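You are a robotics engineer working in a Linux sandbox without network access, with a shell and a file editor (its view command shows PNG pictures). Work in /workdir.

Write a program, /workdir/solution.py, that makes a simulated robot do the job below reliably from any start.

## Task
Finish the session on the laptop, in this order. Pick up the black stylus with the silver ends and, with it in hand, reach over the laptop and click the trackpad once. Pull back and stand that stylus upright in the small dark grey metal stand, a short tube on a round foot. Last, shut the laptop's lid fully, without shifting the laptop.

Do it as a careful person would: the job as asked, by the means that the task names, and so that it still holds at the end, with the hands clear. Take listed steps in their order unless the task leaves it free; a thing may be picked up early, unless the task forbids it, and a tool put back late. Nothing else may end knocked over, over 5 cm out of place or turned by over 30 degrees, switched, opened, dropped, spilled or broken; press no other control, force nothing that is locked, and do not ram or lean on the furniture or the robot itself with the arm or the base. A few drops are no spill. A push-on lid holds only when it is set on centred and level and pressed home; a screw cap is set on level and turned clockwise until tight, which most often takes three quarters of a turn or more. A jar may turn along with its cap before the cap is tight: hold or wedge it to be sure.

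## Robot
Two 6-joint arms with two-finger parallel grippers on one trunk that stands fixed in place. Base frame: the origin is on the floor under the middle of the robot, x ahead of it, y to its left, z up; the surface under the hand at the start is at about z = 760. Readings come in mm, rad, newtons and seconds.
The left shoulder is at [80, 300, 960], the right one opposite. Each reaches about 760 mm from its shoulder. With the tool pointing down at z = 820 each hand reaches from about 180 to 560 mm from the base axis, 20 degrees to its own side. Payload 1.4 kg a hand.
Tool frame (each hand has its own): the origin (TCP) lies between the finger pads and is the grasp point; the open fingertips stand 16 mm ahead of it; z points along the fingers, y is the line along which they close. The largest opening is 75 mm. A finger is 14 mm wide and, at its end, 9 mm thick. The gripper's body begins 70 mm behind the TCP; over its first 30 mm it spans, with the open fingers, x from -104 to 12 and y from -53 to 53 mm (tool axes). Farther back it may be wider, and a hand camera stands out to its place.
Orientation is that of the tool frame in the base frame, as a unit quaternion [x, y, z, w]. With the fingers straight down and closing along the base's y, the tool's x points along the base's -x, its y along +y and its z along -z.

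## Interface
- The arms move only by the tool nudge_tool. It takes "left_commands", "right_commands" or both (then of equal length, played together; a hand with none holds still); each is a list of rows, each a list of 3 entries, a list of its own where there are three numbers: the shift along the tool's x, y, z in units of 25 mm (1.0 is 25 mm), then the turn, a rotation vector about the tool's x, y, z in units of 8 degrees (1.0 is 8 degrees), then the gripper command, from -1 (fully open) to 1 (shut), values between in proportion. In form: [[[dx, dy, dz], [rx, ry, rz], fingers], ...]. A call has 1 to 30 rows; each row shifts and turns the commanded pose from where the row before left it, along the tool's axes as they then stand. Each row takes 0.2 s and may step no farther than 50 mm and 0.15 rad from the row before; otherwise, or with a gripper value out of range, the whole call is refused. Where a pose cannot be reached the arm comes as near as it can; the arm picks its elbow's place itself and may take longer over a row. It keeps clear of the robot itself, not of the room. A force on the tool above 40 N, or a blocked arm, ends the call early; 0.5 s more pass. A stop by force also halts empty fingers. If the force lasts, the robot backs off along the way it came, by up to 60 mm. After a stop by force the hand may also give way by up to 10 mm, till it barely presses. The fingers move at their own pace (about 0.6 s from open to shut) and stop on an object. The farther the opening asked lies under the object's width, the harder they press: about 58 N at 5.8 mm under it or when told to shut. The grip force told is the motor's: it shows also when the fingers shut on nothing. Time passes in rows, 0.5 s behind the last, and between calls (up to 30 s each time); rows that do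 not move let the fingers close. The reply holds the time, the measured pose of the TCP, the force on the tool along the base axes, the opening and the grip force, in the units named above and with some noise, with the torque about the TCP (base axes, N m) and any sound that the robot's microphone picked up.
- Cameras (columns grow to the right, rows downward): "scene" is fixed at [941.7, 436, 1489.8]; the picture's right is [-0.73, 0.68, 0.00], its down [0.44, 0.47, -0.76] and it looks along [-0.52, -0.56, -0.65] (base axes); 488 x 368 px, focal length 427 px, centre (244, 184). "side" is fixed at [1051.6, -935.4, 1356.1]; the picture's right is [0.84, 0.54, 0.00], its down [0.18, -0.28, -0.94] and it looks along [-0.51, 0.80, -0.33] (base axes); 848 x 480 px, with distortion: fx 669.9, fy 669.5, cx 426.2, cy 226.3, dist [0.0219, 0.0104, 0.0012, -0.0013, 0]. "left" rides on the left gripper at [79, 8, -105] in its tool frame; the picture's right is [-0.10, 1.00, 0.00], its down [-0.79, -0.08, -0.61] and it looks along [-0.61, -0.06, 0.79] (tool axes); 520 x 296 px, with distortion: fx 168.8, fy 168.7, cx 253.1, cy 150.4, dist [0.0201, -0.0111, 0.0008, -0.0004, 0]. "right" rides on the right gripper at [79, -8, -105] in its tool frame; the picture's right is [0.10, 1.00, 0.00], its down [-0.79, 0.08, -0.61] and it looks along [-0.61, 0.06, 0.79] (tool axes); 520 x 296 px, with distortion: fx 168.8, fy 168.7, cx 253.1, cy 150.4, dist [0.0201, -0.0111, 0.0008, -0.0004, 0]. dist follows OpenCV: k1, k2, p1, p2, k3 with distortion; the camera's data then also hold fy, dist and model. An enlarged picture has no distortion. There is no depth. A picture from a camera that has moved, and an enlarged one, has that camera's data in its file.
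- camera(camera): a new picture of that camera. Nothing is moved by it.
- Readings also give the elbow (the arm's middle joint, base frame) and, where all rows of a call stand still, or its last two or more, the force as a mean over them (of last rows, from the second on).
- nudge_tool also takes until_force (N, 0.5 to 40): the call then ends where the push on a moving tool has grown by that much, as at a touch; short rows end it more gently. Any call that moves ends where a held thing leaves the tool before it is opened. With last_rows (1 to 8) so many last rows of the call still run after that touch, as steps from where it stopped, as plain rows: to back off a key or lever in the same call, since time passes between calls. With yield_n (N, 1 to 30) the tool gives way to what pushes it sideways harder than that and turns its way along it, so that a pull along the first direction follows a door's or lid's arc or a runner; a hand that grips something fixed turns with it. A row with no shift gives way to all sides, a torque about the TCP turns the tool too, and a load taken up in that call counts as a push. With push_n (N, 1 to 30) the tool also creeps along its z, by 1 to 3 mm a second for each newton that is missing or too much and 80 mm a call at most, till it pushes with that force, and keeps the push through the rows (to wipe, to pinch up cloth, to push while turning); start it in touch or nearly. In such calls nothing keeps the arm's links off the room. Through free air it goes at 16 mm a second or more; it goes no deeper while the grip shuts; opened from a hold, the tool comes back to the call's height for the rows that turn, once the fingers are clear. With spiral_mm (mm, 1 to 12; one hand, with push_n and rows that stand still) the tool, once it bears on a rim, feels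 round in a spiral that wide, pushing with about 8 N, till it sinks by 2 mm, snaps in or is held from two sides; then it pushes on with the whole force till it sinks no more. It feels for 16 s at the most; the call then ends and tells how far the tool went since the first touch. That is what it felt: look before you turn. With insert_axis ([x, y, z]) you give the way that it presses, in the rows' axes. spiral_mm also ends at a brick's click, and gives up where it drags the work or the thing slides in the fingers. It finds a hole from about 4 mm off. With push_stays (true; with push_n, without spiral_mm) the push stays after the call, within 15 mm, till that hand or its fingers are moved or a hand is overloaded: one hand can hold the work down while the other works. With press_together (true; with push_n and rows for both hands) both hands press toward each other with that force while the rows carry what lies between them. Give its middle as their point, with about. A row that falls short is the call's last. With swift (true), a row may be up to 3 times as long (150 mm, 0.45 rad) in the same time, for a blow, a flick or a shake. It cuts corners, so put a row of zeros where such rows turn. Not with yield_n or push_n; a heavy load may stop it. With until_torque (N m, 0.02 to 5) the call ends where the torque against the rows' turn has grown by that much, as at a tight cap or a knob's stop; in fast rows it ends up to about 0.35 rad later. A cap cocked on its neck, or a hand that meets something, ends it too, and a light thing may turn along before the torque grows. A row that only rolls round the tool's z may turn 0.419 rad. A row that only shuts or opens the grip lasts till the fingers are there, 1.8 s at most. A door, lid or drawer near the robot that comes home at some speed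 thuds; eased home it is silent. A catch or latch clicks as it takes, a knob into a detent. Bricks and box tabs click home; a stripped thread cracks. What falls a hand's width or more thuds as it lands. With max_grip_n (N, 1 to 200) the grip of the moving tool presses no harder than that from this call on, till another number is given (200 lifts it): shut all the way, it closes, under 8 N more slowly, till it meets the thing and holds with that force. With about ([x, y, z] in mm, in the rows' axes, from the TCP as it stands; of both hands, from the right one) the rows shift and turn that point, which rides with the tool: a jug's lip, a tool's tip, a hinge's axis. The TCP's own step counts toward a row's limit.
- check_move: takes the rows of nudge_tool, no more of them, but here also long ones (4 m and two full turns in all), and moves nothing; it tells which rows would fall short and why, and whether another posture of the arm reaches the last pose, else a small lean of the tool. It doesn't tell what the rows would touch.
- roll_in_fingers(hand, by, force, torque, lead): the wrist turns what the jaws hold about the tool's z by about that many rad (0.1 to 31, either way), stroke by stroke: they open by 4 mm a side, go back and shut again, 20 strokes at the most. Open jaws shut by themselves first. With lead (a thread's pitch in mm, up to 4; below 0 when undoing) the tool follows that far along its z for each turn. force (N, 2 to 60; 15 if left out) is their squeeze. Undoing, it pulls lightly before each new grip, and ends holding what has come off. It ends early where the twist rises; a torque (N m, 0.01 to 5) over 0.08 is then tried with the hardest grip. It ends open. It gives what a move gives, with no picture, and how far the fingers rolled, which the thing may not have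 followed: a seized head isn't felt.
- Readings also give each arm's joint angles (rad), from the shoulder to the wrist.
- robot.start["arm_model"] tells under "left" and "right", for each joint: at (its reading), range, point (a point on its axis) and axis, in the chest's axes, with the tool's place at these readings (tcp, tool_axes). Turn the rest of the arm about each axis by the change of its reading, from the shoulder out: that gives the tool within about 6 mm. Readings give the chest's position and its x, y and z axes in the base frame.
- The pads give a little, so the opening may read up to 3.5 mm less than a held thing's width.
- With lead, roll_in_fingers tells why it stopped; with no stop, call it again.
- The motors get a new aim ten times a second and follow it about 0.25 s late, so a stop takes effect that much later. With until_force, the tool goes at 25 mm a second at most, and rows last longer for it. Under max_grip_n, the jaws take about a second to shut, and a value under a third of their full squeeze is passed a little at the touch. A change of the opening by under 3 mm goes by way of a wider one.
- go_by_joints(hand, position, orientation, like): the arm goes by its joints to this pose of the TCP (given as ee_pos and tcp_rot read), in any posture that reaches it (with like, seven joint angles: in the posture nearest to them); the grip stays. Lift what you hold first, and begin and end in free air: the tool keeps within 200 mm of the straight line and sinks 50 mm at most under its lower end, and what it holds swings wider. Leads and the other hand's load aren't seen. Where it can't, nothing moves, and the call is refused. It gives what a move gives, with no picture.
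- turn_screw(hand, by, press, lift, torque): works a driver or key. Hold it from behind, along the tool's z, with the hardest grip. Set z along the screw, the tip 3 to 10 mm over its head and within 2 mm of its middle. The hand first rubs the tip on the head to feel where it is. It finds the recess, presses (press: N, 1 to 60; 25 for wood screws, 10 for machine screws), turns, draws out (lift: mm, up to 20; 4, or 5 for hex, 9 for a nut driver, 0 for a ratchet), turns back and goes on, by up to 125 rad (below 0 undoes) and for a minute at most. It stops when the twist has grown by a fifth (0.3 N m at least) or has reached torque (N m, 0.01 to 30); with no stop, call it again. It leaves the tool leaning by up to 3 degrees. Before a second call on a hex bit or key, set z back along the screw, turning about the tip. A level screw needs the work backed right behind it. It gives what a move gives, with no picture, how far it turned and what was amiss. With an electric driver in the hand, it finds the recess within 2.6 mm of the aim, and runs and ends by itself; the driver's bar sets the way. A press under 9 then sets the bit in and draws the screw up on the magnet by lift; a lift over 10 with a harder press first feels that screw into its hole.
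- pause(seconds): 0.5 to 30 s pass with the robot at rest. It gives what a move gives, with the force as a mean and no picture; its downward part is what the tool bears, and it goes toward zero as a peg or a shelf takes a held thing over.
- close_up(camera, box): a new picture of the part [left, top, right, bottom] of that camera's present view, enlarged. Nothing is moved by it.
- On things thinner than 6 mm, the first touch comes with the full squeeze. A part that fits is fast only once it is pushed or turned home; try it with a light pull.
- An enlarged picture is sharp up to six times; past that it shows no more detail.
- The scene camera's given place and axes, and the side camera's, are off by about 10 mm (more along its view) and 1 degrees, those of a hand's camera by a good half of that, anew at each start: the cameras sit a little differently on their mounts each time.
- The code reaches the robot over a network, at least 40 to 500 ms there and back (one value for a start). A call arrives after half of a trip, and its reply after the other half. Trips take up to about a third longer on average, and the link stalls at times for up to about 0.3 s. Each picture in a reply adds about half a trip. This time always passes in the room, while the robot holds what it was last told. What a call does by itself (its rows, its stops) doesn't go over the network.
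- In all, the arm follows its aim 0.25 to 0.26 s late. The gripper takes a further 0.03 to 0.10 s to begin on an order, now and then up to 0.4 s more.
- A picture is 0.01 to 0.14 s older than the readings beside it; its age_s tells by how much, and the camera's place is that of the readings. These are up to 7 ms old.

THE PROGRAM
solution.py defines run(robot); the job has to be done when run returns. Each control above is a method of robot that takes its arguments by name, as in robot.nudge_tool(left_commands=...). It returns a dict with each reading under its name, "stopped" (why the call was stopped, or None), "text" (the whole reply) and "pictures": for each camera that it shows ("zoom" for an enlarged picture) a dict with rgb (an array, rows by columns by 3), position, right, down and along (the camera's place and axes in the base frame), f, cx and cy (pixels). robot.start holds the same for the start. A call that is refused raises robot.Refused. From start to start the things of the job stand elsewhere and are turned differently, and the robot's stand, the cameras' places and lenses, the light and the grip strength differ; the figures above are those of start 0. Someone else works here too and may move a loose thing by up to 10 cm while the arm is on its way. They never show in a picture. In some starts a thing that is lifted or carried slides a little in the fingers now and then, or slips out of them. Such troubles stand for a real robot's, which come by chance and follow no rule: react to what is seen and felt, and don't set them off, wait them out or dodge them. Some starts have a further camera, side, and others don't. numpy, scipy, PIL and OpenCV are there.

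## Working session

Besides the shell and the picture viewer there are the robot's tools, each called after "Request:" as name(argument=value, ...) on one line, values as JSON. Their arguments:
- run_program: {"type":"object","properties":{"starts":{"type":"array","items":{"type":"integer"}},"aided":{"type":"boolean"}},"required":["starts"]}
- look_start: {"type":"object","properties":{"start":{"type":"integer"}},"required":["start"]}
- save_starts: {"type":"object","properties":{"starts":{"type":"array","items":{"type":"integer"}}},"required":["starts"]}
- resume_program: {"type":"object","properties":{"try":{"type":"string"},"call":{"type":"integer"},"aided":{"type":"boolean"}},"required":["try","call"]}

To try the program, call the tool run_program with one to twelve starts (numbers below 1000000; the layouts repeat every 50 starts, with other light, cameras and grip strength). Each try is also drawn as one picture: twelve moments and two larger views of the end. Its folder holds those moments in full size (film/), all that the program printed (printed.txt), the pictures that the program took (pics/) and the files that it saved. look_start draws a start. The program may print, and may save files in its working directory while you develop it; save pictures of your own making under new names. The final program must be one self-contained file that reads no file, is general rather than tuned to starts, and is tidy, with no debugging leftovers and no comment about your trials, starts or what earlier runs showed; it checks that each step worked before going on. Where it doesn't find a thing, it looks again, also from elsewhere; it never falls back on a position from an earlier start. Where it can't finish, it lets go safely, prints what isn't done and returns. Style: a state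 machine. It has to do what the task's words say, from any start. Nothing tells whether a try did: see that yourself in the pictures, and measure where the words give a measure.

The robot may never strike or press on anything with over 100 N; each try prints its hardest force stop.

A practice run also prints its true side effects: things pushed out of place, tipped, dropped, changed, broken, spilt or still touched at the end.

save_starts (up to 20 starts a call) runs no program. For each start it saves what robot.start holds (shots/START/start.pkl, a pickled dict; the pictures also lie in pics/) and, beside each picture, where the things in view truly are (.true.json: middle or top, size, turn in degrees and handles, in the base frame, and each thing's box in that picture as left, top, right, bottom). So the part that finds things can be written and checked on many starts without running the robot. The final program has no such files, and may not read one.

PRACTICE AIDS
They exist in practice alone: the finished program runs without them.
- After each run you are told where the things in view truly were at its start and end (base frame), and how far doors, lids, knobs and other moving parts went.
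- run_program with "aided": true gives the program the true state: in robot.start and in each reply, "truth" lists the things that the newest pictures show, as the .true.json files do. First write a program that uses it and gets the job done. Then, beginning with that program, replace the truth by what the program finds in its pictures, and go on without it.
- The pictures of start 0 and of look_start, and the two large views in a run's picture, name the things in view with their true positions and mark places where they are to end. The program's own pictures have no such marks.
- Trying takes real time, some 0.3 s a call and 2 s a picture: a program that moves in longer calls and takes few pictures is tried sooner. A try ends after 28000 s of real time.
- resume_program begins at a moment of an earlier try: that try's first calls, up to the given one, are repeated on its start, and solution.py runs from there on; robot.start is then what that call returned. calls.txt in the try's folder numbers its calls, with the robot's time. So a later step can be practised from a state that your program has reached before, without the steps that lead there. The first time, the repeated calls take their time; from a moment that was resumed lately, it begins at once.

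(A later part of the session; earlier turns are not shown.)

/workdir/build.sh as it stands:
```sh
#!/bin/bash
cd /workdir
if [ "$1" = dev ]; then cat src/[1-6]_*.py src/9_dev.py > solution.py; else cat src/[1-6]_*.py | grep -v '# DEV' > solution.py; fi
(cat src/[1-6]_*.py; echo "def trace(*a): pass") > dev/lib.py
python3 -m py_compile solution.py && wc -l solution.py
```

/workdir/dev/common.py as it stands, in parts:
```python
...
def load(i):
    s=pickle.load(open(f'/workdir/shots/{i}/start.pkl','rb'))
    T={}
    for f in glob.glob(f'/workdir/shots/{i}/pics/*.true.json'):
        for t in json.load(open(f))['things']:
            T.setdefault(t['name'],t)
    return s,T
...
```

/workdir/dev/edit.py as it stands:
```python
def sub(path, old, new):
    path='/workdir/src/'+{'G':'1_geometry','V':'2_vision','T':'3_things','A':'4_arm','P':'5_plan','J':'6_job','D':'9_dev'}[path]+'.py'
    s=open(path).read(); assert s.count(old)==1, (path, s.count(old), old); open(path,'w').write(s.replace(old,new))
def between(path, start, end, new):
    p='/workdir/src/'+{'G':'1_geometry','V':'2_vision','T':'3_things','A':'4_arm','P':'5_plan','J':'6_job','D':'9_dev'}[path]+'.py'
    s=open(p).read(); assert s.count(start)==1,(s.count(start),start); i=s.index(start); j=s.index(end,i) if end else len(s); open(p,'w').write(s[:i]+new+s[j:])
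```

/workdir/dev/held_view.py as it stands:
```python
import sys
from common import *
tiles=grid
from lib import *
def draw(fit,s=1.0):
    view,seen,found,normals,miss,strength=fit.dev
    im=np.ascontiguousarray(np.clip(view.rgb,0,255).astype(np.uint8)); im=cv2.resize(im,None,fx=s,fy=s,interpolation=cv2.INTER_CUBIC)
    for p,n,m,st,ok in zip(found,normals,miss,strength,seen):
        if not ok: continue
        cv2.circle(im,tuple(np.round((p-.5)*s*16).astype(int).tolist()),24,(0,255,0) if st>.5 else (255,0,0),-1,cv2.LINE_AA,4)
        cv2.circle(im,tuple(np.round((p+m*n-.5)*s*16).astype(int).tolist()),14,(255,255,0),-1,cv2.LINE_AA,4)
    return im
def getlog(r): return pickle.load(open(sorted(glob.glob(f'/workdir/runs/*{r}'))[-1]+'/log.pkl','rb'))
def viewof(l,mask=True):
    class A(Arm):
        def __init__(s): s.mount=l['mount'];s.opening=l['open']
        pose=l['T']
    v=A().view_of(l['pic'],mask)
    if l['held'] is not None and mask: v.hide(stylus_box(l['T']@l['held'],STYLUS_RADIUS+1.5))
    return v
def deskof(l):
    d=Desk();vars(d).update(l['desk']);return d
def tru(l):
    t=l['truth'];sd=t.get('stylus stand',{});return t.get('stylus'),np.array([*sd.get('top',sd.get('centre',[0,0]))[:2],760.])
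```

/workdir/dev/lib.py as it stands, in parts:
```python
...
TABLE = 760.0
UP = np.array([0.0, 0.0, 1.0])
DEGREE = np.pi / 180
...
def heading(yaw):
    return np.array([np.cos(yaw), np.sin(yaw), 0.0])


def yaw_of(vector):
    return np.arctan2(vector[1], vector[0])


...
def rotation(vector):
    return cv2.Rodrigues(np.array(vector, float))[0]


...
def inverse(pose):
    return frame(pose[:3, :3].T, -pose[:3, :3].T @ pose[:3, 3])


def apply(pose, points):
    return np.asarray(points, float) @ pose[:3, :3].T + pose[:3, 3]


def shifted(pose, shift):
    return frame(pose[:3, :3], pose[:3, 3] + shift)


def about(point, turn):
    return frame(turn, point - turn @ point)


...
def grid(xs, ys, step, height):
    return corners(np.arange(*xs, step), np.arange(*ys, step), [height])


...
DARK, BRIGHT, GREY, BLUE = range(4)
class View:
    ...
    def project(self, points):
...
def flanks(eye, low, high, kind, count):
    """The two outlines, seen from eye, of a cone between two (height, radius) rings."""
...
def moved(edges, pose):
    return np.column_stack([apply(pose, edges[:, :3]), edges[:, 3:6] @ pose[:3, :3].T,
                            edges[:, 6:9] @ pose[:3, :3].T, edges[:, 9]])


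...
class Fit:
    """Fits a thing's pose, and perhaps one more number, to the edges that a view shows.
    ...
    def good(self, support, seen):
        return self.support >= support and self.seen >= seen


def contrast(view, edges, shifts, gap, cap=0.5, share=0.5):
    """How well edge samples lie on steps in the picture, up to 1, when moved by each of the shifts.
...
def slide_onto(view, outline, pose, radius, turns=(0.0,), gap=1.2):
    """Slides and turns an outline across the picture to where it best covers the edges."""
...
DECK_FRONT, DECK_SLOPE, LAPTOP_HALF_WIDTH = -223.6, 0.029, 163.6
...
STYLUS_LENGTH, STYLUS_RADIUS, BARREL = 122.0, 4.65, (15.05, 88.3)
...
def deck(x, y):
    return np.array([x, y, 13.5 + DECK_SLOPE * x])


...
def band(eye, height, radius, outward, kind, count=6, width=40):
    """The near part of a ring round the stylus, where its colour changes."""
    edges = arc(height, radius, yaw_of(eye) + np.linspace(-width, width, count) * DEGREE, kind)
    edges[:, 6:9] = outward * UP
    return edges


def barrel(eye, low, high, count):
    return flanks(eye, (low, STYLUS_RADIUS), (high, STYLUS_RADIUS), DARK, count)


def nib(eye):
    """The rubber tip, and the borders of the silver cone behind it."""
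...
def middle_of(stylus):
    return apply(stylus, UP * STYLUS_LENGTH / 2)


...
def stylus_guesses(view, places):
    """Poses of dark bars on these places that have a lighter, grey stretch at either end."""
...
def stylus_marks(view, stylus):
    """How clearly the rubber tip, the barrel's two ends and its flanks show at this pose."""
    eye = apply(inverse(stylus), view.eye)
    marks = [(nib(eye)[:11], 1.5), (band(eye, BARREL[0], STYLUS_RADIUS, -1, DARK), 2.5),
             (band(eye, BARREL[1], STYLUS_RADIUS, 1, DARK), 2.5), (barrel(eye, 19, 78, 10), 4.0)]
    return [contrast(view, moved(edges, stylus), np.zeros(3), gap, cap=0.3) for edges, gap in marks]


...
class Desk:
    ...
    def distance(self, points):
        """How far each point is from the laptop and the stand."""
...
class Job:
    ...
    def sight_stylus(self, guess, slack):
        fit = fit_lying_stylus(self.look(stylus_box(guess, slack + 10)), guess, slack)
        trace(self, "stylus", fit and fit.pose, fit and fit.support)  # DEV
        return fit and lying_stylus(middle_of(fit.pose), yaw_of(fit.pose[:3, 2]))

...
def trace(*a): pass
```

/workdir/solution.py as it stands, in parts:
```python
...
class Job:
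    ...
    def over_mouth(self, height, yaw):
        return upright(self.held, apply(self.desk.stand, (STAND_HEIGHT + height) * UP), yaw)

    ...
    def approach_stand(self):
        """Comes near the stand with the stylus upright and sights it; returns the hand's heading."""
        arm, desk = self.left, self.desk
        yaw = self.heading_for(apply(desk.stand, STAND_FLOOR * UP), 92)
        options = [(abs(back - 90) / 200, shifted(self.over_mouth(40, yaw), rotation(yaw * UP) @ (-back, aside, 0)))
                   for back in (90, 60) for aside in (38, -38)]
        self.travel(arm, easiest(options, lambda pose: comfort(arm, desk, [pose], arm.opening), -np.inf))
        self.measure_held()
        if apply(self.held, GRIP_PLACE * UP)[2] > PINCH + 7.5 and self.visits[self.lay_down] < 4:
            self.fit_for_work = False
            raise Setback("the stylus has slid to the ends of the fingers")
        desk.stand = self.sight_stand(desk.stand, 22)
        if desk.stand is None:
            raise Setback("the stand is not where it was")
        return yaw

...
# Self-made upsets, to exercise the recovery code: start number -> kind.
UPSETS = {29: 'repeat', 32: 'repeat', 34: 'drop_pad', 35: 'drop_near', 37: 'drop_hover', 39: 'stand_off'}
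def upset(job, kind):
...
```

```bash
cd /workdir; grep -vE ' (down|lag|lid|press|tip) ' runs/025_start13/trace.txt | cut -c1-170 | sed -n 8,60p; grep ' held' runs/025_start13/trace.txt | cut -c1-150; cat dev/sheet.py
```

```text
11 p5 laptop err [-12.0 -17.2 0.0] rot [-0.3 0.1 -2.0] 0.96 0.54 95.90
11 p5 laptop err [-8.0 -13.8 0.0] rot [0.0 0.0 -1.6] [-0.0 -0.1 -0.0 -0.2 -1.8 -2.1]
11 p5 == search t=13
14 p7 ways 1.78 0.82 1.00 0.58 1.00 1.00 1.00
14 p7 stylus [374.3 163.5 761.7] err [2.3 -6.5 -3.3] yaw -1.59 tilt 0.28 0.88
17 p9 stand err [0.5 -7.0 2.8] rot [0.6 0.7 -0.0] 0.95
17 p9 == pick_up t=21
20 p10 ways 1.56 1.21 1.00 0.35 1.00 1.00 0.73
20 p10 stylus [373.1 162.2 762.3] err [1.1 -7.8 -2.7] yaw -1.64 tilt 0.10 0.79
23 p11 ways 1.35 0.63 1.00 0.19 1.00 1.00 0.62
23 p11 stylus [373.2 161.1 761.7] err [1.2 -8.9 -3.3] yaw -1.76 tilt -0.36 0.65
24 p11 settle [0.1 2.2 0.6] [-1.8 -1.6 2.1 0.1 9.5 1.0]
25 p11 settle [1.1 0.4 0.5] [3.3 1.2 -3.7 3.0 -4.2 2.1]
33 p11 == lay_down t=52
35 p11 settle [3.5 2.8 7.0] [3.4 -13.3 -0.3 4.1 5.0 0.3]
36 p11 settle [0.9 -1.0 1.0] [-1.9 -3.7 2.9 -4.6 0.8 -2.7]
44 p11 == pick_up t=76
47 p12 ways 1.96 1.39 1.00 0.97 1.00 1.00 0.94
47 p12 stylus [377.3 173.5 762.4] err [-4.7 -8.5 -1.6] yaw -2.01 tilt -0.79 0.99
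50 p13 ways 1.94 0.56 1.00 0.92 1.00 1.00 0.87
50 p13 stylus [377.4 173.1 762.9] err [-4.6 -8.9 -1.1] yaw -1.89 tilt -0.96 0.99
51 p13 settle [1.9 0.3 1.4] [1.1 -1.7 -0.8 0.0 1.8 6.7]
52 p13 settle [0.7 -0.3 1.5] [0.3 -0.5 -3.1 3.2 0.6 -3.4]
61 p15 == click t=107
65 p18 laptop err [-2.4 -14.3 10.0] rot [-0.4 -0.6 -1.0] 0.98
66 p18 settle [0.8 -0.4 1.5] [0.3 -0.8 -2.3 2.6 -0.6 1.4]
68 p18    TEXT None heard: click
71 p18 == stow t=134
75 p21 stand None None
75 p21 == recover t=139
77 p21 == search t=144
82 p24 stand None None
85 p26 stand err [-1.4 -5.6 0.2] rot [0.9 0.4 0.0] 0.93
85 p26 == stow t=154
89 p29 stand err [1.2 -6.3 5.1] rot [0.6 -0.1 0.0] 0.95
91 p29 settle [6.4 -1.1 6.6] [0.1 -0.3 -8.7 -1.3 2.6 0.5]
92 p29 settle [2.1 0.9 0.7] [1.5 1.3 -5.2 4.7 0.3 1.8]
95 p32 stand err [-0.1 -7.7 4.9] rot [0.1 0.0 -0.0] 1.00 0.22
95 p32 miss [2.1 0.9 8.7] true [2.1 6.6 18.0] st [460.0 159.0]
96 p32 settle [-1.3 0.0 -0.2] [1.4 -2.1 2.0 0.8 -3.4 -1.0]
99 p35 stand err [-0.9 -7.5 5.3] rot [0.3 0.1 0.0] 0.91 0.34
99 p35 miss [0.8 1.2 -0.4] true [-0.7 5.8 9.0] st [460.0 159.0]
100 p36 cross scene depth err 2.02 cos -0.70 0.41 0.79
101 p37 cross side depth err 0.70 cos 0.72 0.79 1.00
110 p38 stand err [0.7 -7.5 8.2] rot [0.3 -0.2 -0.0] 0.76 0.39
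110 p38 == let_go t=191
112 p38 == check_standing t=195
115 p39 standing 0.97 1.00 [-3.3 0.7 4.1] [-1.8 -0.0 126.1]
116 p39 == locate_lid t=204
119 p41 laptop err [-0.2 -19.4 -14.8] rot [-2.2 1.3 -2.1] 1.00 0.81 96.21
119 p41 laptop err [10.9 -2.3 0.0] rot [0.0 0.0 -1.9] [0.0 -0.1 -0.1 -1.7 1.5 1.1]
122 p43 laptop err [13.2 -6.6 -1.6] rot [-1.4 -0.6 -1.2] 0.96 0.44 96.66
122 p43 laptop err [5.2 13.1 0.0] rot [0.0 0.0 0.7] [0.0 -0.2 -0.2 -1.2 3.2 -0.7]
61 p15 held tip [58.7 1.8 40.2] pinch 16.40 63.37 lean 22.10 err [-3.6 -8.0 -0.7] open 8.20 1.00 1.00 0.07
64 p17 held tip [58.7 1.6 39.8] pinch 16.88 63.06 lean 21.37 err [-3.3 -11.3 8.9] open 8.20 0.95 1.00 0.11
74 p20 held tip [58.7 1.5 40.0] pinch 16.79 63.15 lean 21.62 err [1.4 -9.5 3.0] open 8.20 1.00 1.00 0.10
88 p28 held tip [58.7 1.6 40.1] pinch 16.81 63.17 lean 21.62 err [3.0 -9.2 3.7] open 8.20 1.00 1.00 0.10
94 p31 held tip [58.7 1.6 40.1] pinch 16.79 63.19 lean 21.66 err [0.3 -11.6 3.8] open 8.20 1.00 1.00 0.10
98 p34 held tip [58.7 1.6 40.1] pinch 16.80 63.18 lean 21.63 err [0.1 -11.1 3.9] open 8.20 1.00 1.00 0.10
import sys
from common import *
run=sorted(glob.glob('/workdir/runs/*'+sys.argv[1]+'*'))[-1]
L=pickle.load(open(run+'/log.pkl','rb'));idx=[int(a) for a in sys.argv[2:]]
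n=min(4,len(idx)) if len(idx)!=6 else 3
save('a.png',grid([label(cv2.resize(L[i]['pic']['rgb'],(440,250),interpolation=cv2.INTER_AREA),f"{i} {L[i]['state']}") for i in idx],n))
```

```bash
cd /workdir/dev; python3 sheet.py 025_start34 16 17 18 20 36 37; cp ../out/a.png ../out/b.png; python3 sheet.py 025_start13 21 22 23 24 26 29
```

```text
(no output)
```

View /workdir/out/b.png

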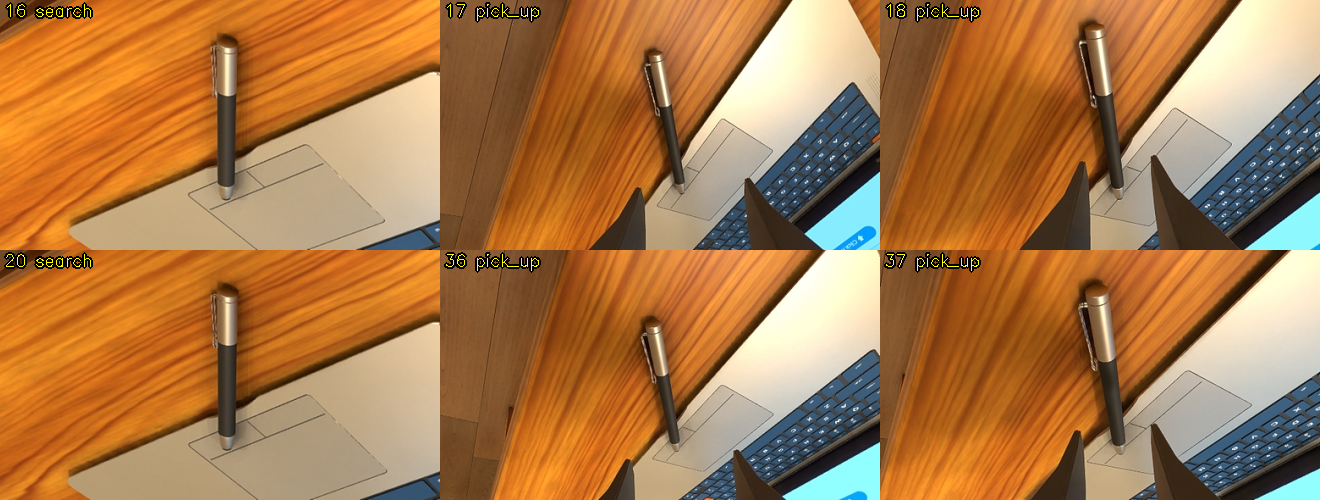

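View /workdir/out/a.png

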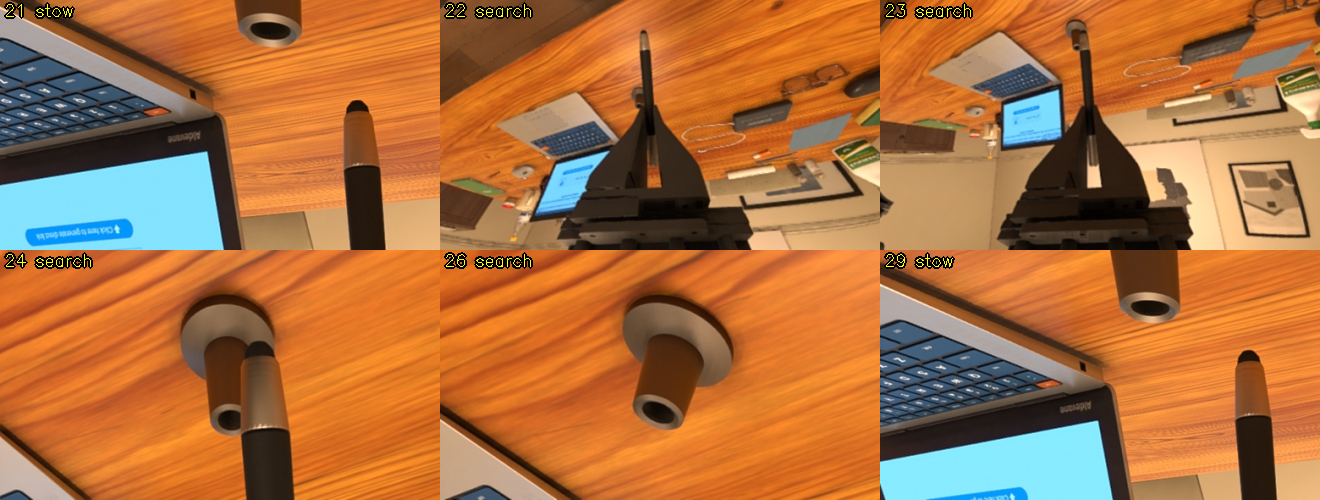

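```bash
cd /workdir/dev; ls; cat search_test.py; cat common.py | head -40; grep -n 'DEV' ../src/3_things.py ../src/6_job.py | cut -c1-160
```

```text
cal2.py
cal3.py
cal_laptop.py
common.py
core.py
depth_cal.py
drift.py
edit.py
exp1.py
grip.py
head.py
held2.py
held3.py
held4.py
held_view.py
lib.py
lying2.py
lying3.py
lying_test.py
lying_view.py
mock.py
monte.py
monte2.py
mount_cal.py
mount_view.py
moved.py
plan_test.py
search_test.py
sheet.py
vision.py
import sys,time
from held_view import *
import lib
np.set_printoptions(precision=2,suppress=True,linewidth=200)
B=lib.best_apart
def spy(places,scores,floor,apart,count):
    c=B(places,scores,floor,apart,count);spy.s=[(places[i],scores[i]) for i in B(places,scores,0,apart,5)];return c
lib.best_apart=spy
for r in sorted(glob.glob('/workdir/runs/'+sys.argv[1])):
    L=pickle.load(open(r+'/log.pkl','rb'));n=0;st,t=tru(L[len(L)//2])
    for i,l in enumerate(L):
        if l['state']=='search' and l['pic']['f']<200 and n<4:
            n+=1;d=deskof(l);d.stand=None;places=grid((200,830),(-300,600),2.5,TABLE);places=places[d.distance(places)>5];view=viewof(l)
            t0=time.time();stand_guesses(view,places);a=' '.join(('*' if np.linalg.norm(p-t)<35 else '')+'%.2f'%s for p,s in spy.s);t1=time.time()
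            spy.s=[];stylus_guesses(view,places);c=np.array(tru(L[i])[0]['centre']);b=' '.join(('*' if np.linalg.norm(p-c)<40 else '')+'%.2f'%s for p,s in spy.s)
            print(r[-11:],i,'stand',a,'| stylus',b,'| %.1fs %.1fs'%(t1-t0,time.time()-t1))
import pickle,json,glob,os,numpy as np,cv2
def load(i):
    s=pickle.load(open(f'/workdir/shots/{i}/start.pkl','rb'))
    T={}
    for f in glob.glob(f'/workdir/shots/{i}/pics/*.true.json'):
        for t in json.load(open(f))['things']:
            T.setdefault(t['name'],t)
    return s,T
def save(name,rgb): cv2.imwrite('/workdir/out/'+name,np.ascontiguousarray(rgb[...,::-1]))
def grid(ims,n):
    h=max(i.shape[0] for i in ims);w=max(i.shape[1] for i in ims)
    r=(len(ims)+n-1)//n
    o=np.zeros((r*h,n*w,3),np.uint8)
    for k,i in enumerate(ims):
        o[k//n*h:k//n*h+i.shape[0],k%n*w:k%n*w+i.shape[1]]=i
    return o
def label(im,t):
    im=np.ascontiguousarray(im).copy()
    cv2.putText(im,str(t),(4,16),0,0.55,(0,0,0),3);cv2.putText(im,str(t),(4,16),0,0.55,(255,255,0),1);return im
def runpics(run):
    fs=sorted(glob.glob(f'/workdir/runs/{run}/pics/*.png'));o=[]
    for f in fs:
        p=json.load(open(f[:-3]+'json'));p={k:(np.array(v) if isinstance(v,list) else v) for k,v in p.items()}
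        p['rgb']=cv2.imread(f)[...,::-1].copy();p['name']=os.path.basename(f)[:-4];o.append(p)
    return o
def sheet(run,a=4,b=None,n=4,name='a.png',w=480):
    P=runpics(run)[a:b]
    save(name,grid([label(cv2.resize(p['rgb'],(w,int(p['rgb'].shape[0]*min(w/p['rgb'].shape[1],w*.57/p['rgb'].shape[0]))),interpolation=cv2.INTER_AREA),p['name']) for p in P],n))
def project(p,X):
    d=np.asarray(X,float)-p['position'];z=d@p['along'];x=d@p['right']/z;y=d@p['down']/z
    if 'dist' in p:
        k1,k2,p1,p2,k3=p['dist'];r=x*x+y*y;g=1+k1*r+k2*r*r
        x,y=x*g+2*p1*x*y+p2*(r+2*x*x),y*g+p1*(r+2*y*y)+2*p2*x*y
    return np.stack([p['cx']+p['f']*x,p['cy']+p.get('fy',p['f'])*y],-1)
def rect(p,o,a,b,ra,rb,s=1.):
    A,B=np.meshgrid(np.arange(*ra,1/s),np.arange(*rb,1/s));u=project(p,o+A[...,None]*np.array(a)+B[...,None]*np.array(b)).astype(np.float32)-.5
    return cv2.remap(p['rgb'],u[...,0],u[...,1],cv2.INTER_CUBIC)
../src/3_things.py:200:    trace(None, "ways", *[f.support + np.mean(stylus_marks(view, f.pose)) for f in fits], fit.seen, *stylus_marks(view, fit.pose))  # DEV
../src/3_things.py:231:    trace(None, "standing", fit.support, fit.seen, tip, cap)  # DEV
../src/6_job.py:47:            trace(self, "STATE", state.__name__)  # DEV
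../src/6_job.py:163:        trace(self, "laptop", fit.pose, fit.support)  # DEV
../src/6_job.py:168:            trace(self, "tip", pad)  # DEV
../src/6_job.py:173:                    trace(self, "press", force)  # DEV
../src/6_job.py:186:        trace(self, "scene", yaw)  # DEV
../src/6_job.py:233:        trace(self, "lid")  # DEV
../src/6_job.py:243:        trace(self, "lid", np.linspace(desk.opened, 0, 25)[len(drag) - 1] / DEGREE, arm.pose[:3, 3] - tool_pose(drag[-1], arm.base)[:3, 3]) 
../src/6_job.py:246:            trace(self, "lid", arm.pose[:3, 3] - tool_pose(part[-1], arm.base)[:3, 3])  # DEV
../src/6_job.py:249:        trace(self, "lid", 0, arm.pose[:3, 3] - pose[:3, 3])  # DEV
../src/6_job.py:264:            trace(self, "laptop", fit.pose, fit.support, fit.seen, fit.extra / DEGREE, (fit.pose - desk.laptop)[:3, 3])  # DEV
../src/6_job.py:324:            trace(self, "down", aim, arm.pose[:3, 3] - grasp[:3, 3])  # DEV
../src/6_job.py:328:        trace(self, "down", "ease", arm.pose[:3, 3] - grasp[:3, 3])  # DEV
../src/6_job.py:371:            trace(self, "miss", miss)  # DEV
../src/6_job.py:395:            trace(self, "lag", miss, stalls)  # DEV
../src/6_job.py:424:                trace(self, "laptop", fit.pose, fit.support, fit.seen, fit.extra / DEGREE)  # DEV
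../src/6_job.py:427:                trace(self, "laptop", self.desk.laptop, arm.offsets / DEGREE)  # DEV
../src/6_job.py:434:        trace(self, "stylus", fit and fit.pose, fit and fit.support)  # DEV
../src/6_job.py:439:        trace(self, "stand", fit and fit.pose, fit and fit.support)  # DEV
../src/6_job.py:448:        trace(self, "stand", fit.pose, fit.support, fit.seen)  # DEV
../src/6_job.py:463:            trace(self, "held", inverse(arm.pose) @ fit.pose, fit.support, fit.seen, fit.extra)  # DEV
```

```bash
cd /workdir/dev; cat held_view.py lying3.py; ls -d ../runs/*/log.pkl | wc -l
```

```text
import sys
from common import *
tiles=grid
from lib import *
def draw(fit,s=1.0):
    view,seen,found,normals,miss,strength=fit.dev
    im=np.ascontiguousarray(np.clip(view.rgb,0,255).astype(np.uint8)); im=cv2.resize(im,None,fx=s,fy=s,interpolation=cv2.INTER_CUBIC)
    for p,n,m,st,ok in zip(found,normals,miss,strength,seen):
        if not ok: continue
        cv2.circle(im,tuple(np.round((p-.5)*s*16).astype(int).tolist()),24,(0,255,0) if st>.5 else (255,0,0),-1,cv2.LINE_AA,4)
        cv2.circle(im,tuple(np.round((p+m*n-.5)*s*16).astype(int).tolist()),14,(255,255,0),-1,cv2.LINE_AA,4)
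    return im
def getlog(r): return pickle.load(open(sorted(glob.glob(f'/workdir/runs/*{r}'))[-1]+'/log.pkl','rb'))
def viewof(l,mask=True):
    class A(Arm):
        def __init__(s): s.mount=l['mount'];s.opening=l['open']
        pose=l['T']
    v=A().view_of(l['pic'],mask)
    if l['held'] is not None and mask: v.hide(stylus_box(l['T']@l['held'],STYLUS_RADIUS+1.5))
    return v
def deskof(l):
    d=Desk();vars(d).update(l['desk']);return d
def tru(l):
    t=l['truth'];sd=t.get('stylus stand',{});return t.get('stylus'),np.array([*sd.get('top',sd.get('centre',[0,0]))[:2],760.])
from held_view import *
import lib,sys
from multiprocessing import Pool
data=[]
for r in sorted(glob.glob('/workdir/runs/02[1-4]_*')):
    L=pickle.load(open(r+'/log.pkl','rb'))
    for i,l in enumerate(L[:-1]):
        if l['state']=='pick_up' and l['held'] is None and l['desk']['stylus'] is not None and l['open']>50 or (l['state']=='search' and L[i+1]['state']=='pick_up' and l['desk']['stylus'] is None and l['pic']['f']>250):
            g=L[i+1]['desk']['stylus']
            if g is None: g=l['desk']['stylus']
            if g is not None: data.append((r[-11:],i,l,g))
def mk(nb,ne):
    def o(eye,_extra=0.):
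        end = band(eye * [-1, -1, 1] if eye[2] > STYLUS_LENGTH else eye, STYLUS_LENGTH, 4.8, 1, GREY,max(ne,1))[:ne]
        return np.vstack([nib(eye), barrel(eye, 19, 84, 14), band(eye, BARREL[1], STYLUS_RADIUS, 1, DARK,nb),flanks(eye, (92, 4.8), (118, 4.8), GREY, 3), end])
    return o
def one(a):
    k,nb,ne=a;r,i,l,g=data[k];lib.lying_outline=mk(nb,ne);v=viewof(l);rng=np.random.default_rng(k);out=[]
    for t in range(4):
        gg=shifted(about(middle_of(g),rotation(UP*rng.normal()*2*DEGREE))@g,rng.normal(size=3)*[4,4,5])
        f=lib.fit_lying_stylus(v,gg,22 if l['state']=='pick_up' else 10)
        out.append(np.r_[middle_of(f.pose)-middle_of(g),f.support] if f and f.pose[:3,2]@g[:3,2]>0 else np.full(4,np.nan))
    return np.array(out)
if __name__=='__main__':
  np.set_printoptions(precision=2,suppress=True);print(len(data));pk=np.array([d[2]['state']=='pick_up' for d in data])
  with Pool(2) as p:
    for nb,ne in((6,6),(10,3),(10,0)):
        o=np.array(p.map(one,[(k,nb,ne) for k in range(len(data))]))
        for name,m in(('pick',pk),('search',~pk)):
            x=o[m];sc=np.linalg.norm(x[...,:3]-np.nanmedian(x[...,:3],1,keepdims=True),axis=2)
            print(nb,ne,name,'fail',np.isnan(x[...,0]).sum(),'of',x[...,0].size,'mean',np.nanmean(x,(0,1)),'sd',np.nanstd(x,(0,1)),'scatter>1.5:',(sc>1.5).sum())
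        print('   ',[(data[k][0],data[k][1],int(n)) for k,n in enumerate(np.isnan(o[...,0]).sum(1)) if n])
63
```

```bash
cd /workdir/dev; cat > lying4.py <<'E'
from held_view import *
import lib,sys
from multiprocessing import Pool
MID=UP*61; BAR=UP*np.mean(BARREL)
flip=lambda g,p: g@about(p,rotation([np.pi,0,0]))
data=[]
for r in sorted(glob.glob('/workdir/runs/02[1-5]_*'))+sorted(glob.glob('/workdir/runs/01[5-8]_*')):
    if not os.path.exists(r+'/log.pkl'): continue
    L=pickle.load(open(r+'/log.pkl','rb'))
    for i,l in enumerate(L[:-1]):
        if l['state']=='pick_up' and l['held'] is None and l['desk']['stylus'] is not None and l['open']>25 or (l['state']=='search' and L[i+1]['state']=='pick_up' and l['desk']['stylus'] is None and l['pic']['f']>250):
            g=L[i+1]['desk']['stylus']
            if g is None: g=l['desk']['stylus']
            if g is None or 'stylus' not in l['truth']: continue
            if heading(l['truth']['stylus']['yaw']*DEGREE)@g[:3,2]<0: g=flip(g,BAR)
            slack=10 if l['state']=='search' or l['open']<45 else 22
            data.append((r[-11:],i,l,g,slack))
def one(k):
    r,i,l,g,slack=data[k];v=viewof(l);rng=np.random.default_rng(k);out=[]
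    turns=np.arange(-6,7,3)*DEGREE
    for t in range(2):
        gg=shifted(about(middle_of(g),rotation(UP*rng.normal()*2*DEGREE))@g,rng.normal(size=3)*[3,3,4])
        row=[]
        for pose in (gg,flip(gg,BAR)):
            f=Fit(v,lying_outline,slide_onto(v,lying_outline,pose,slack,turns,1.8),[10,10,10,.1,.06,1e-4],(6,4,3,2,1.2,.8),pivot=MID)
            row.append([f.support,f.seen,*stylus_marks(v,f.pose)])
        out.append(row)
    return out
if __name__=='__main__':
    with Pool(2) as p: o=np.array(p.map(one,range(len(data))))
    pickle.dump((o,[(d[0],d[1],d[4],d[2]['state']) for d in data]),open('/tmp/ly4.pkl','wb'))
    np.set_printoptions(precision=2,suppress=True,linewidth=200)
    sc=o[...,0]+o[...,2:].mean(-1);m=sc[...,0]-sc[...,1]
    print(len(data),'margin pct',np.percentile(m,[0,1,5,25,50]))
    print('right',np.percentile(o[:,:,0].reshape(-1,6),[0,2,10,50],axis=0));print('wrong',np.percentile(o[:,:,1].reshape(-1,6),[50,90,98,100],axis=0))
    for k in np.argsort(m.min(1))[:14]:
        t=m[k].argmin();print(data[k][0],data[k][1],data[k][2]['state'],data[k][4],'%.2f'%m[k,t],o[k,t,0],o[k,t,1])
E
time python3 lying4.py
```

```text
171 margin pct [-0.35 -0.14 -0.03  0.35  0.51]
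right [[ 0.    0.   -0.19 -0.32 -0.07 -0.04]
 [ 0.01  0.3  -0.02 -0.    0.    0.  ]
 [ 0.1   1.    0.04  0.23  0.34  0.11]
 [ 0.93  1.    0.91  1.    1.    0.92]]
wrong [[ 0.71  1.   -0.24  1.    1.    0.89]
 [ 0.75  1.    0.05  1.    1.    1.  ]
 [ 0.75  1.    0.36  1.    1.    1.  ]
 [ 0.76  1.    0.56  1.    1.    1.  ]]
/015_start7 11 pick_up 10 -0.35 [0.  0.1 0.  0.  0.  0. ] [0.21 0.17 0.54 0.   0.   0.  ]
023_start22 11 pick_up 10 -0.21 [0.08 0.29 0.   0.   0.26 0.  ] [0.2  0.4  0.39 0.22 0.   0.01]
022_start21 14 pick_up 10 -0.19 [0.1  0.37 0.   0.   0.1  0.04] [ 0.16  0.43  0.28  0.38  0.   -0.  ]
025_start34 10 pick_up 10 -0.15 [0.05 0.78 0.22 0.16 0.34 0.05] [ 0.1   0.95  0.33  0.14  0.75 -0.05]
015_start13 37 pick_up 10 -0.13 [ 0.18  0.33  0.11 -0.32  0.    0.01] [ 0.27  0.37  0.    0.    0.02 -0.08]
015_start15 22 pick_up 10 -0.08 [ 0.1   1.   -0.03  0.02  0.82 -0.  ] [0.11 1.   0.02 0.9  0.03 0.1 ]
024_start29 12 pick_up 10 -0.07 [ 0.05  1.    0.04 -0.04 -0.    0.14] [ 0.04  1.    0.12  0.01 -0.04  0.36]
022_start25 11 pick_up 10 -0.06 [ 0.17  0.95 -0.14  1.    0.11  0.  ] [ 0.2   0.95  0.03  0.13  1.   -0.06]
015_start10 10 pick_up 10 -0.05 [0.02 0.25 0.   0.   0.04 0.  ] [ 0.04  0.32  0.16 -0.01  0.    0.02]
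025_start13 11 pick_up 10 -0.05 [0.06 0.95 0.08 0.25 0.01 0.14] [0.08 0.83 0.   0.01 0.52 0.05]
022_start22 13 pick_up 10 -0.05 [0.   0.37 0.   0.   0.1  0.04] [0.01 0.51 0.17 0.1  0.   0.02]
023_start29 12 pick_up 10 -0.04 [ 0.09  1.    0.17 -0.06 -0.01  0.09] [0.08 1.   0.01 0.1  0.12 0.14]
024_start34 10 pick_up 10 -0.04 [ 0.06  0.84 -0.03  0.45  0.34  0.07] [0.06 0.92 0.32 0.23 0.32 0.12]
024_start39 11 pick_up 10 -0.02 [ 0.05  0.97 -0.04  0.42 -0.    0.13] [0.06 0.95 0.01 0.01 0.52 0.02]
real	0m39.101s
user	1m7.601s
sys	0m3.686s
```

```bash
cd /workdir/dev; python3 - <<'E'
s=open('lying4.py').read()
s=s.replace("            if g is None: g=l['desk']['stylus']\n","            if g is None or (l['state']=='pick_up' and l['open']<45): g=l['desk']['stylus']\n")
open('lying4.py','w').write(s)
E
time python3 lying4.py
```

```text
171 margin pct [-0.09  0.08  0.14  0.37  0.52]
right [[ 0.41  0.97 -0.32 -0.01 -0.07  0.5 ]
 [ 0.54  1.   -0.05  1.    0.65  0.56]
 [ 0.73  1.    0.18  1.    1.    0.68]
 [ 0.93  1.    0.92  1.    1.    0.92]]
wrong [[ 0.72  1.   -0.26  1.    1.    0.89]
 [ 0.75  1.   -0.1   1.    1.    1.  ]
 [ 0.75  1.    0.21  1.    1.    1.  ]
 [ 0.76  1.    0.56  1.    1.    1.  ]]
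025_start34 37 pick_up 10 -0.09 [0.7  1.   0.33 0.03 1.   0.68] [ 0.67  1.   -0.18  1.    1.    0.72]
015_start15 22 pick_up 10 0.03 [ 0.41  1.    0.31 -0.01  1.    0.6 ] [0.33 1.   0.2  0.27 1.   0.64]
021_start15 11 pick_up 10 0.08 [ 0.54  1.   -0.28  1.    1.    0.65] [ 0.47  1.   -0.32  1.    1.    0.66]
015_start15 21 pick_up 22 0.08 [ 0.55  1.   -0.01  1.    1.    0.66] [ 0.51  1.   -0.16  1.    1.    0.64]
021_start15 10 pick_up 22 0.09 [ 0.55  1.   -0.04  1.    1.    0.6 ] [ 0.48  1.   -0.16  1.    1.    0.6 ]
015_start13 37 pick_up 10 0.11 [0.5  1.   0.3  0.06 1.   0.69] [0.37 1.   0.13 0.26 1.   0.77]
022_start24 11 pick_up 10 0.12 [ 0.7   1.   -0.04  1.    1.    0.88] [ 0.64  1.   -0.29  1.    1.    0.89]
015_start15 20 search 10 0.13 [0.79 1.   0.04 1.   1.   1.  ] [ 0.74  1.   -0.28  1.    1.    1.  ]
024_start39 11 pick_up 10 0.14 [ 0.68  1.   -0.13  1.    1.    0.73] [ 0.61  1.   -0.4   1.    1.    0.75]
/015_start9 10 pick_up 10 0.14 [ 0.74  1.   -0.13  1.    1.    0.72] [ 0.65  1.   -0.33  1.    1.    0.74]
022_start24 10 pick_up 22 0.16 [0.73 1.   0.12 1.   1.   0.89] [ 0.66  1.   -0.23  1.    1.    0.88]
/015_start9 9 pick_up 22 0.17 [ 0.74  1.   -0.02  1.    1.    0.73] [ 0.66  1.   -0.37  1.    1.    0.76]
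021_start14 24 search 10 0.17 [0.57 1.   0.87 1.   0.66 1.  ] [ 0.61  1.   -0.31  1.    1.    1.  ]
025_start14 23 search 10 0.19 [0.58 1.   0.87 1.   0.63 1.  ] [ 0.6   1.   -0.32  1.    1.    1.  ]
real	0m33.620s
user	1m2.936s
sys	0m1.052s
```

```bash
cd /workdir/dev; python3 - <<'E'
s=open('lying4.py').read()
s=s.replace("row.append([f.support,f.seen,*stylus_marks(v,f.pose)])","""eye=apply(inverse(f.pose),v.eye)
            caps=[contrast(v,moved(flanks(eye,(106,4.8),(119,4.8),GREY,5),f.pose),np.zeros(3),gap,cap=c) for gap,c in((3.,.15),(4.,.15),(4.,.3))]
            row.append([f.support,f.seen,*stylus_marks(v,f.pose),*caps])""")
s=s[:s.index("    sc=o[")]+'''
    for name,sc in (('base',o[...,0]+o[...,2:6].mean(-1)),*[(k,o[...,0]+(o[...,2:6].sum(-1)+w*o[...,k])/4) for k in (6,7,8) for w in (1,2)]):
        m=sc[...,0]-sc[...,1];print(name,'margin pct',np.percentile(m,[0,1,2,5,25,50]))
    print('right',np.percentile(o[:,:,0].reshape(-1,9),[0,2,10,50],axis=0));print('wrong',np.percentile(o[:,:,1].reshape(-1,9),[50,90,98,100],axis=0))
'''
open('lying4.py','w').write(s)
E
time python3 lying4.py
```

```text
base margin pct [-0.09  0.08  0.09  0.14  0.37  0.52]
6 margin pct [-0.1   0.14  0.23  0.28  0.51  0.65]
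6 margin pct [-0.1   0.04  0.29  0.38  0.6   0.81]
7 margin pct [0.04 0.2  0.25 0.33 0.59 0.71]
7 margin pct [-0.16  0.36  0.42  0.5   0.78  0.91]
8 margin pct [0.04 0.19 0.27 0.32 0.59 0.71]
8 margin pct [-0.16  0.38  0.44  0.5   0.77  0.9 ]
right [[ 0.41  0.97 -0.32 -0.01 -0.07  0.5  -0.07  0.19  0.19]
 [ 0.54  1.   -0.05  1.    0.65  0.56  0.03  0.29  0.41]
 [ 0.73  1.    0.18  1.    1.    0.68  0.24  0.52  0.59]
 [ 0.93  1.    0.92  1.    1.    0.92  0.63  0.94  0.86]]
wrong [[ 0.72  1.   -0.26  1.    1.    0.89  0.    0.02  0.01]
 [ 0.75  1.   -0.1   1.    1.    1.    0.12  0.16  0.08]
 [ 0.75  1.    0.21  1.    1.    1.    0.29  0.33  0.24]
 [ 0.76  1.    0.56  1.    1.    1.    1.    1.    1.  ]]
real	0m33.470s
user	1m4.179s
sys	0m0.823s
```

```bash
cd /workdir; sed -n 183,204p src/3_things.py; grep -n "sight_stylus\|sight_stand" src/6_job.py
```

```text
def stylus_marks(view, stylus):
    """How clearly the rubber tip, the barrel's two ends and its flanks show at this pose."""
    eye = apply(inverse(stylus), view.eye)
    marks = [(nib(eye)[:11], 1.5), (band(eye, BARREL[0], STYLUS_RADIUS, -1, DARK), 2.5),
             (band(eye, BARREL[1], STYLUS_RADIUS, 1, DARK), 2.5), (barrel(eye, 19, 78, 10), 4.0)]
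    return [contrast(view, moved(edges, stylus), np.zeros(3), gap, cap=0.3) for edges, gap in marks]


def fit_lying_stylus(view, guess, slack):
    """Tries the stylus both ways round near the guess; returns the better Fit if it is good, else None."""
    middle, turns = UP * STYLUS_LENGTH / 2, np.arange(-6, 7, 3) * DEGREE
    fits = [Fit(view, lying_outline, slide_onto(view, lying_outline, pose, slack, turns, 1.8),
                [10, 10, 10, 0.1, 0.06, 1e-4], (6, 4, 3, 2, 1.2, 0.8), pivot=middle)
            for pose in (guess, guess @ about(middle, rotation([np.pi, 0, 0])))]
    fit = max(fits, key=lambda fit: fit.support + np.mean(stylus_marks(view, fit.pose)))
    trace(None, "ways", *[f.support + np.mean(stylus_marks(view, f.pose)) for f in fits], fit.seen, *stylus_marks(view, fit.pose))  # DEV
    return fit if fit.good(0.42, 0.6) and min(stylus_marks(view, fit.pose)[1:]) > 0.45 else None


def stand_guesses(view, places):
99:                desk.stand = first_found(self.sight_stand(guess, 10) for guess in stand_guesses(view, areas[0]))
101:                desk.stylus = first_found(self.sight_stylus(guess, 10)
121:            desk.stylus = self.sight_stylus(desk.stylus, slack)
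355:        desk.stand = self.sight_stand(desk.stand, 22)
432:    def sight_stylus(self, guess, slack):
437:    def sight_stand(self, guess, slack):
```

```bash
cd /workdir; python3 - <<'E'
import sys; sys.path.insert(0,'dev')
from edit import *
between('T','def stylus_marks(view, stylus):','def stand_guesses','''def stylus_marks(view, stylus):
    """How clearly the rubber tip, the cap, the barrel's two ends and its flanks show at this pose."""
    eye = apply(inverse(stylus), view.eye)
    marks = [(nib(eye)[:11], 1.5), (flanks(eye, (106, 4.8), (119, 4.8), GREY, 5), 4.0),
             (band(eye, BARREL[0], STYLUS_RADIUS, -1, DARK), 2.5),
             (band(eye, BARREL[1], STYLUS_RADIUS, 1, DARK), 2.5), (barrel(eye, 19, 78, 10), 4.0)]
    return [contrast(view, moved(edges, stylus), np.zeros(3), gap, cap=0.3) for edges, gap in marks]


def fit_lying_stylus(view, guess, slack):
    """Tries the barrel both ways round near the guess; returns the better Fit if it is good, else None."""
    turns = np.arange(-6, 7, 3) * DEGREE
    fits = [Fit(view, lying_outline, slide_onto(view, lying_outline, pose, slack, turns, 1.8),
                [10, 10, 10, 0.1, 0.06, 1e-4], (6, 4, 3, 2, 1.2, 0.8), pivot=UP * STYLUS_LENGTH / 2)
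            for pose in (guess, guess @ about(UP * np.mean(BARREL), rotation([np.pi, 0, 0])))]
    fit = max(fits, key=lambda fit: fit.support + np.mean(stylus_marks(view, fit.pose)))
    trace(None, "ways", *[f.support + np.mean(stylus_marks(view, f.pose)) for f in fits], fit.seen, *stylus_marks(view, fit.pose))  # DEV
    return fit if fit.good(0.42, 0.6) and min(stylus_marks(view, fit.pose)[2:]) > 0.45 else None


''')
sub('J','self.sight_stylus(guess, 10)','self.sight_stylus(guess, 16)')
E
./build.sh dev; cd dev; cat > lying5.py <<'E'
from held_view import *
import lib
from multiprocessing import Pool
# the real search on logged pictures: guesses from the wide view, fit in the close-up that followed
data=[]
for r in sorted(glob.glob('/workdir/runs/02[1-5]_*'))+sorted(glob.glob('/workdir/runs/01[5-8]_*')):
    if not os.path.exists(r+'/log.pkl'): continue
    L=pickle.load(open(r+'/log.pkl','rb'))
    for i,l in enumerate(L[:-1]):
        if l['state']=='search' and L[i+1]['state'] in('pick_up','search') and l['desk']['stylus'] is None and l['held'] is None and l['pic']['f']>250 and 'stylus' in l['truth']:
            j=i
            while L[j]['pic']['f']>250: j-=1
            data.append((r[-11:],i,l,L[j]))
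def one(k):
    r,i,l,w=data[k];d=deskof(l);d.stand=None;v=viewof(l);t=l['truth']['stylus'];c=np.array(t['centre'])
    places=grid((200,830),(-300,600),2.5,TABLE);areas=[places[d.distance(places)>5],apply(d.laptop,[deck(x,y) for x,y,_ in grid((DECK_FRONT,-90),(-160,160),2.5,0)])]
    u=v.project(c)
    if not ((u>.2*v.size)&(u<.8*v.size)).all(): return None
    for a in areas:
        for g in stylus_guesses(viewof(w),a):
            if np.linalg.norm(middle_of(g)-c)>60: continue
            f=fit_lying_stylus(v,g,16)
            if f: return r,i,int(np.sign(g[:3,2]@heading(t['yaw']*DEGREE))),int(np.sign(f.pose[:3,2]@heading(t['yaw']*DEGREE))),round(float(f.support),2)
    return r,i,0,0,0
if __name__=='__main__':
    with Pool(2) as p: o=[x for x in p.map(one,range(len(data))) if x]
    print(len(o),'guess wrong',sum(x[2]<0 for x in o));print([x for x in o if x[3]<=0 or x[2]<0 or x[4]<.65])
E
time python3 lying5.py
```

```text
1532 solution.py
69 guess wrong 8
[('021_start14', 24, 1, 1, 0.57), ('021_start15', 7, 1, 1, 0.62), ('022_start19', 8, 1, 1, 0.56), ('022_start21', 8, 0, 0, 0), ('022_start21', 10, 0, 0, 0), ('022_start23', 7, 0, 0, 0), ('022_start25', 7, -1, 1, 0.99), ('023_start25', 7, -1, 1, 1.0), ('023_start33', 8, -1, 1, 0.93), ('024_start37', 7, 0, 0, 0), ('024_start37', 48, 1, 1, 0.51), ('025_start34', 16, -1, 1, 0.92), ('025_start34', 20, -1, 1, 0.92), ('025_start34', 22, -1, 1, 0.92), ('025_start34', 26, -1, 1, 0.92), ('025_start34', 30, 0, 0, 0), ('025_start34', 33, 0, 0, 0), ('025_start34', 35, -1, 1, 0.92), ('015_start14', 23, 1, 1, 0.53), ('015_start14', 47, 1, 1, 0.59), ('015_start14', 71, 1, 1, 0.55), ('015_start14', 94, 1, 1, 0.58), ('015_start14', 96, 1, 1, 0.55), ('015_start15', 7, 1, 1, 0.62), ('015_start15', 12, 1, 1, 0.59), ('015_start15', 16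, 1, 1, 0.57)]
real	0m56.885s
user	1m38.970s
sys	0m6.275s
```

```bash
cd /workdir/dev; cat > /tmp/t.py <<'E'
import sys; sys.path.insert(0,'/workdir/dev')
from lying5 import *
import lib
lib.trace=lambda j,t,*a: print('   ',np.round(a,2))
for k,d in enumerate(data):
    if (d[0],d[1]) in [('022_start21',8),('022_start21',10),('022_start23',7),('024_start37',7),('025_start34',30),('025_start34',33)]:
        print(d[0],d[1],d[2]['desk']['stand'] is None); print(one(k))
E
python3 /tmp/t.py; python3 sheet.py 022_start21 7 8 9 10; cp ../out/a.png ../out/b.png; python3 sheet.py 025_start34 29 30 32 33
```

```text
022_start21 8 False
    [1.3  1.   0.59 1.   0.   1.   0.   1.  ]
    [1.02 1.3  0.59 1.   0.   1.   0.   1.  ]
('022_start21', 8, 0, 0, 0)
022_start21 10 False
    [1.3  1.02 0.59 0.99 0.   1.   0.   1.  ]
    [1.01 1.36 0.59 0.99 0.   1.   0.   1.  ]
('022_start21', 10, 0, 0, 0)
022_start23 7 True
    [1.11 0.78 0.38 0.   1.   0.   1.   0.3 ]
('022_start23', 7, 0, 0, 0)
024_start37 7 True
    [1.12 1.08 0.6  0.   0.   1.   0.   0.96]
    [ 0.33  0.78  0.52  0.    1.    0.   -0.01  0.85]
('024_start37', 7, 0, 0, 0)
025_start34 30 False
    [ 1.31  0.81  1.    0.31  1.   -0.    1.    0.7 ]
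    [0.52 0.78 1.   0.92 0.45 0.01 0.01 0.2 ]
    [ 0.78  1.19  1.    0.24  1.    1.   -0.    0.75]
('025_start34', 30, 0, 0, 0)
025_start34 33 False
    [ 1.15  0.79  1.   -0.26  1.   -0.02  1.    0.69]
    [ 0.56  0.77  1.    0.91  0.47  0.   -0.02  0.22]
    [ 0.82  1.31  1.    0.29  1.   -0.02  1.    0.71]
('025_start34', 33, 0, 0, 0)
```

```bash
cd /workdir/dev; cat > /tmp/t.py <<'E'
import sys; sys.path.insert(0,'/workdir/dev')
from held_view import *
for r in sorted(glob.glob('/workdir/runs/02[1-5]_*')):
    L=pickle.load(open(r+'/log.pkl','rb'))
    idx=[i for i,l in enumerate(L) if l['state']=='stow' and L[i-1]['state']!='stow']
    for i in idx[:1]:
        l=L[i+2]
        if l['state']!='stow' or l['held'] is None: continue
        v=viewof(l);g=l['desk']['stand'];pose=slide_onto(v,stand_outline,g,22)
        f=Fit(v,stand_outline,pose,[8,8,8,.03,.03,1e-4],(3,2,1.5,1,.7),pivot=UP*50)
        tip=apply(l['T'],l['held'][:3,3]);d=apply(f.pose,50*UP)-v.eye
        print(r[-11:],'back %.0f up %.0f dip %.0f support %.2f seen %.2f'%((g[:3,3]-tip)@heading(yaw_of(l['T'][:3,2])),tip[2]-f.pose[2,3]-50,np.arctan2(-d[2],np.hypot(*d[:2]))/DEGREE,f.support,f.seen))
E
python3 /tmp/t.py
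```

```text
021_start13 back 84 up 43 dip 22 support 0.96 seen 0.69
021_start14 back 89 up 40 dip 19 support 0.96 seen 0.73
021_start15 back 86 up 40 dip 18 support 0.93 seen 0.73
022_start17 back 88 up 39 dip 20 support 0.96 seen 0.73
022_start19 back 88 up 39 dip 19 support 0.96 seen 0.84
022_start20 back 85 up 36 dip 18 support 0.96 seen 0.73
022_start21 back 87 up 40 dip 19 support 0.93 seen 0.73
022_start22 back 89 up 41 dip 19 support 0.94 seen 0.73
022_start23 back 89 up 34 dip 17 support 0.94 seen 0.84
022_start24 back 92 up 42 dip 19 support 0.93 seen 0.73
022_start25 back 88 up 38 dip 20 support 0.96 seen 0.68
023_start22 back 88 up 39 dip 18 support 0.96 seen 0.73
023_start25 back 88 up 38 dip 20 support 0.95 seen 0.70
023_start26 back 87 up 41 dip 19 support 0.95 seen 0.84
023_start29 back 88 up 40 dip 18 support 0.96 seen 0.73
023_start32 back 87 up 37 dip 16 support 0.95 seen 0.73
023_start33 back 86 up 35 dip 18 support 0.96 seen 0.82
024_start29 back 89 up 38 dip 17 support 0.96 seen 0.73
024_start32 back 90 up 36 dip 16 support 0.92 seen 0.73
024_start35 back 89 up 40 dip 18 support 0.94 seen 0.80
024_start37 back 87 up 38 dip 17 support 0.97 seen 0.73
024_start39 back 87 up 52 dip 20 support 0.14 seen 0.55
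025_start13 back 57 up 39 dip 23 support 0.94 seen 0.49
025_start14 back 87 up 42 dip 18 support 0.96 seen 0.73
025_start34 back 86 up 40 dip 17 support 0.94 seen 0.84
```

```bash
cd /workdir; python3 - <<'E'
import sys; sys.path.insert(0,'dev')
from edit import *
sub('J','''        options = [(abs(back - 90) / 200, shifted(self.over_mouth(40, yaw), rotation(yaw * UP) @ (-back, aside, 0)))
                   for back in (90, 60) for aside in (38, -38)]
''','''        options = [(cost, shifted(self.over_mouth(height, yaw), rotation(yaw * UP) @ (-back, aside, 0)))
                   for cost, back, height in ((0, 90, 40), (0.15, 60, 28)) for aside in (38, -38)]
''')
sub('D',"UPSETS = {29: 'repeat', 32: 'repeat', 34: 'drop_pad', 35: 'drop_near', 37: 'drop_hover', 39: 'stand_off'}","UPSETS = {}")
E
./build.sh; (cd dev; timeout 300 python3 mock.py 7 | tail -3); grep -n "trace\|DEV" solution.py | head; awk 'length>120' solution.py | head; cp solution.py out/solution_v1.py; md5sum solution.py
```

```text
1394 solution.py
Done.
648:                if all(np.linalg.norm(move[:3, 3]) <= step and np.trace(move[:3, :3]) >= 1 + 2 * np.cos(0.12)
ffeaa07d73a27035afcfe7b73125ce4d  solution.py
```

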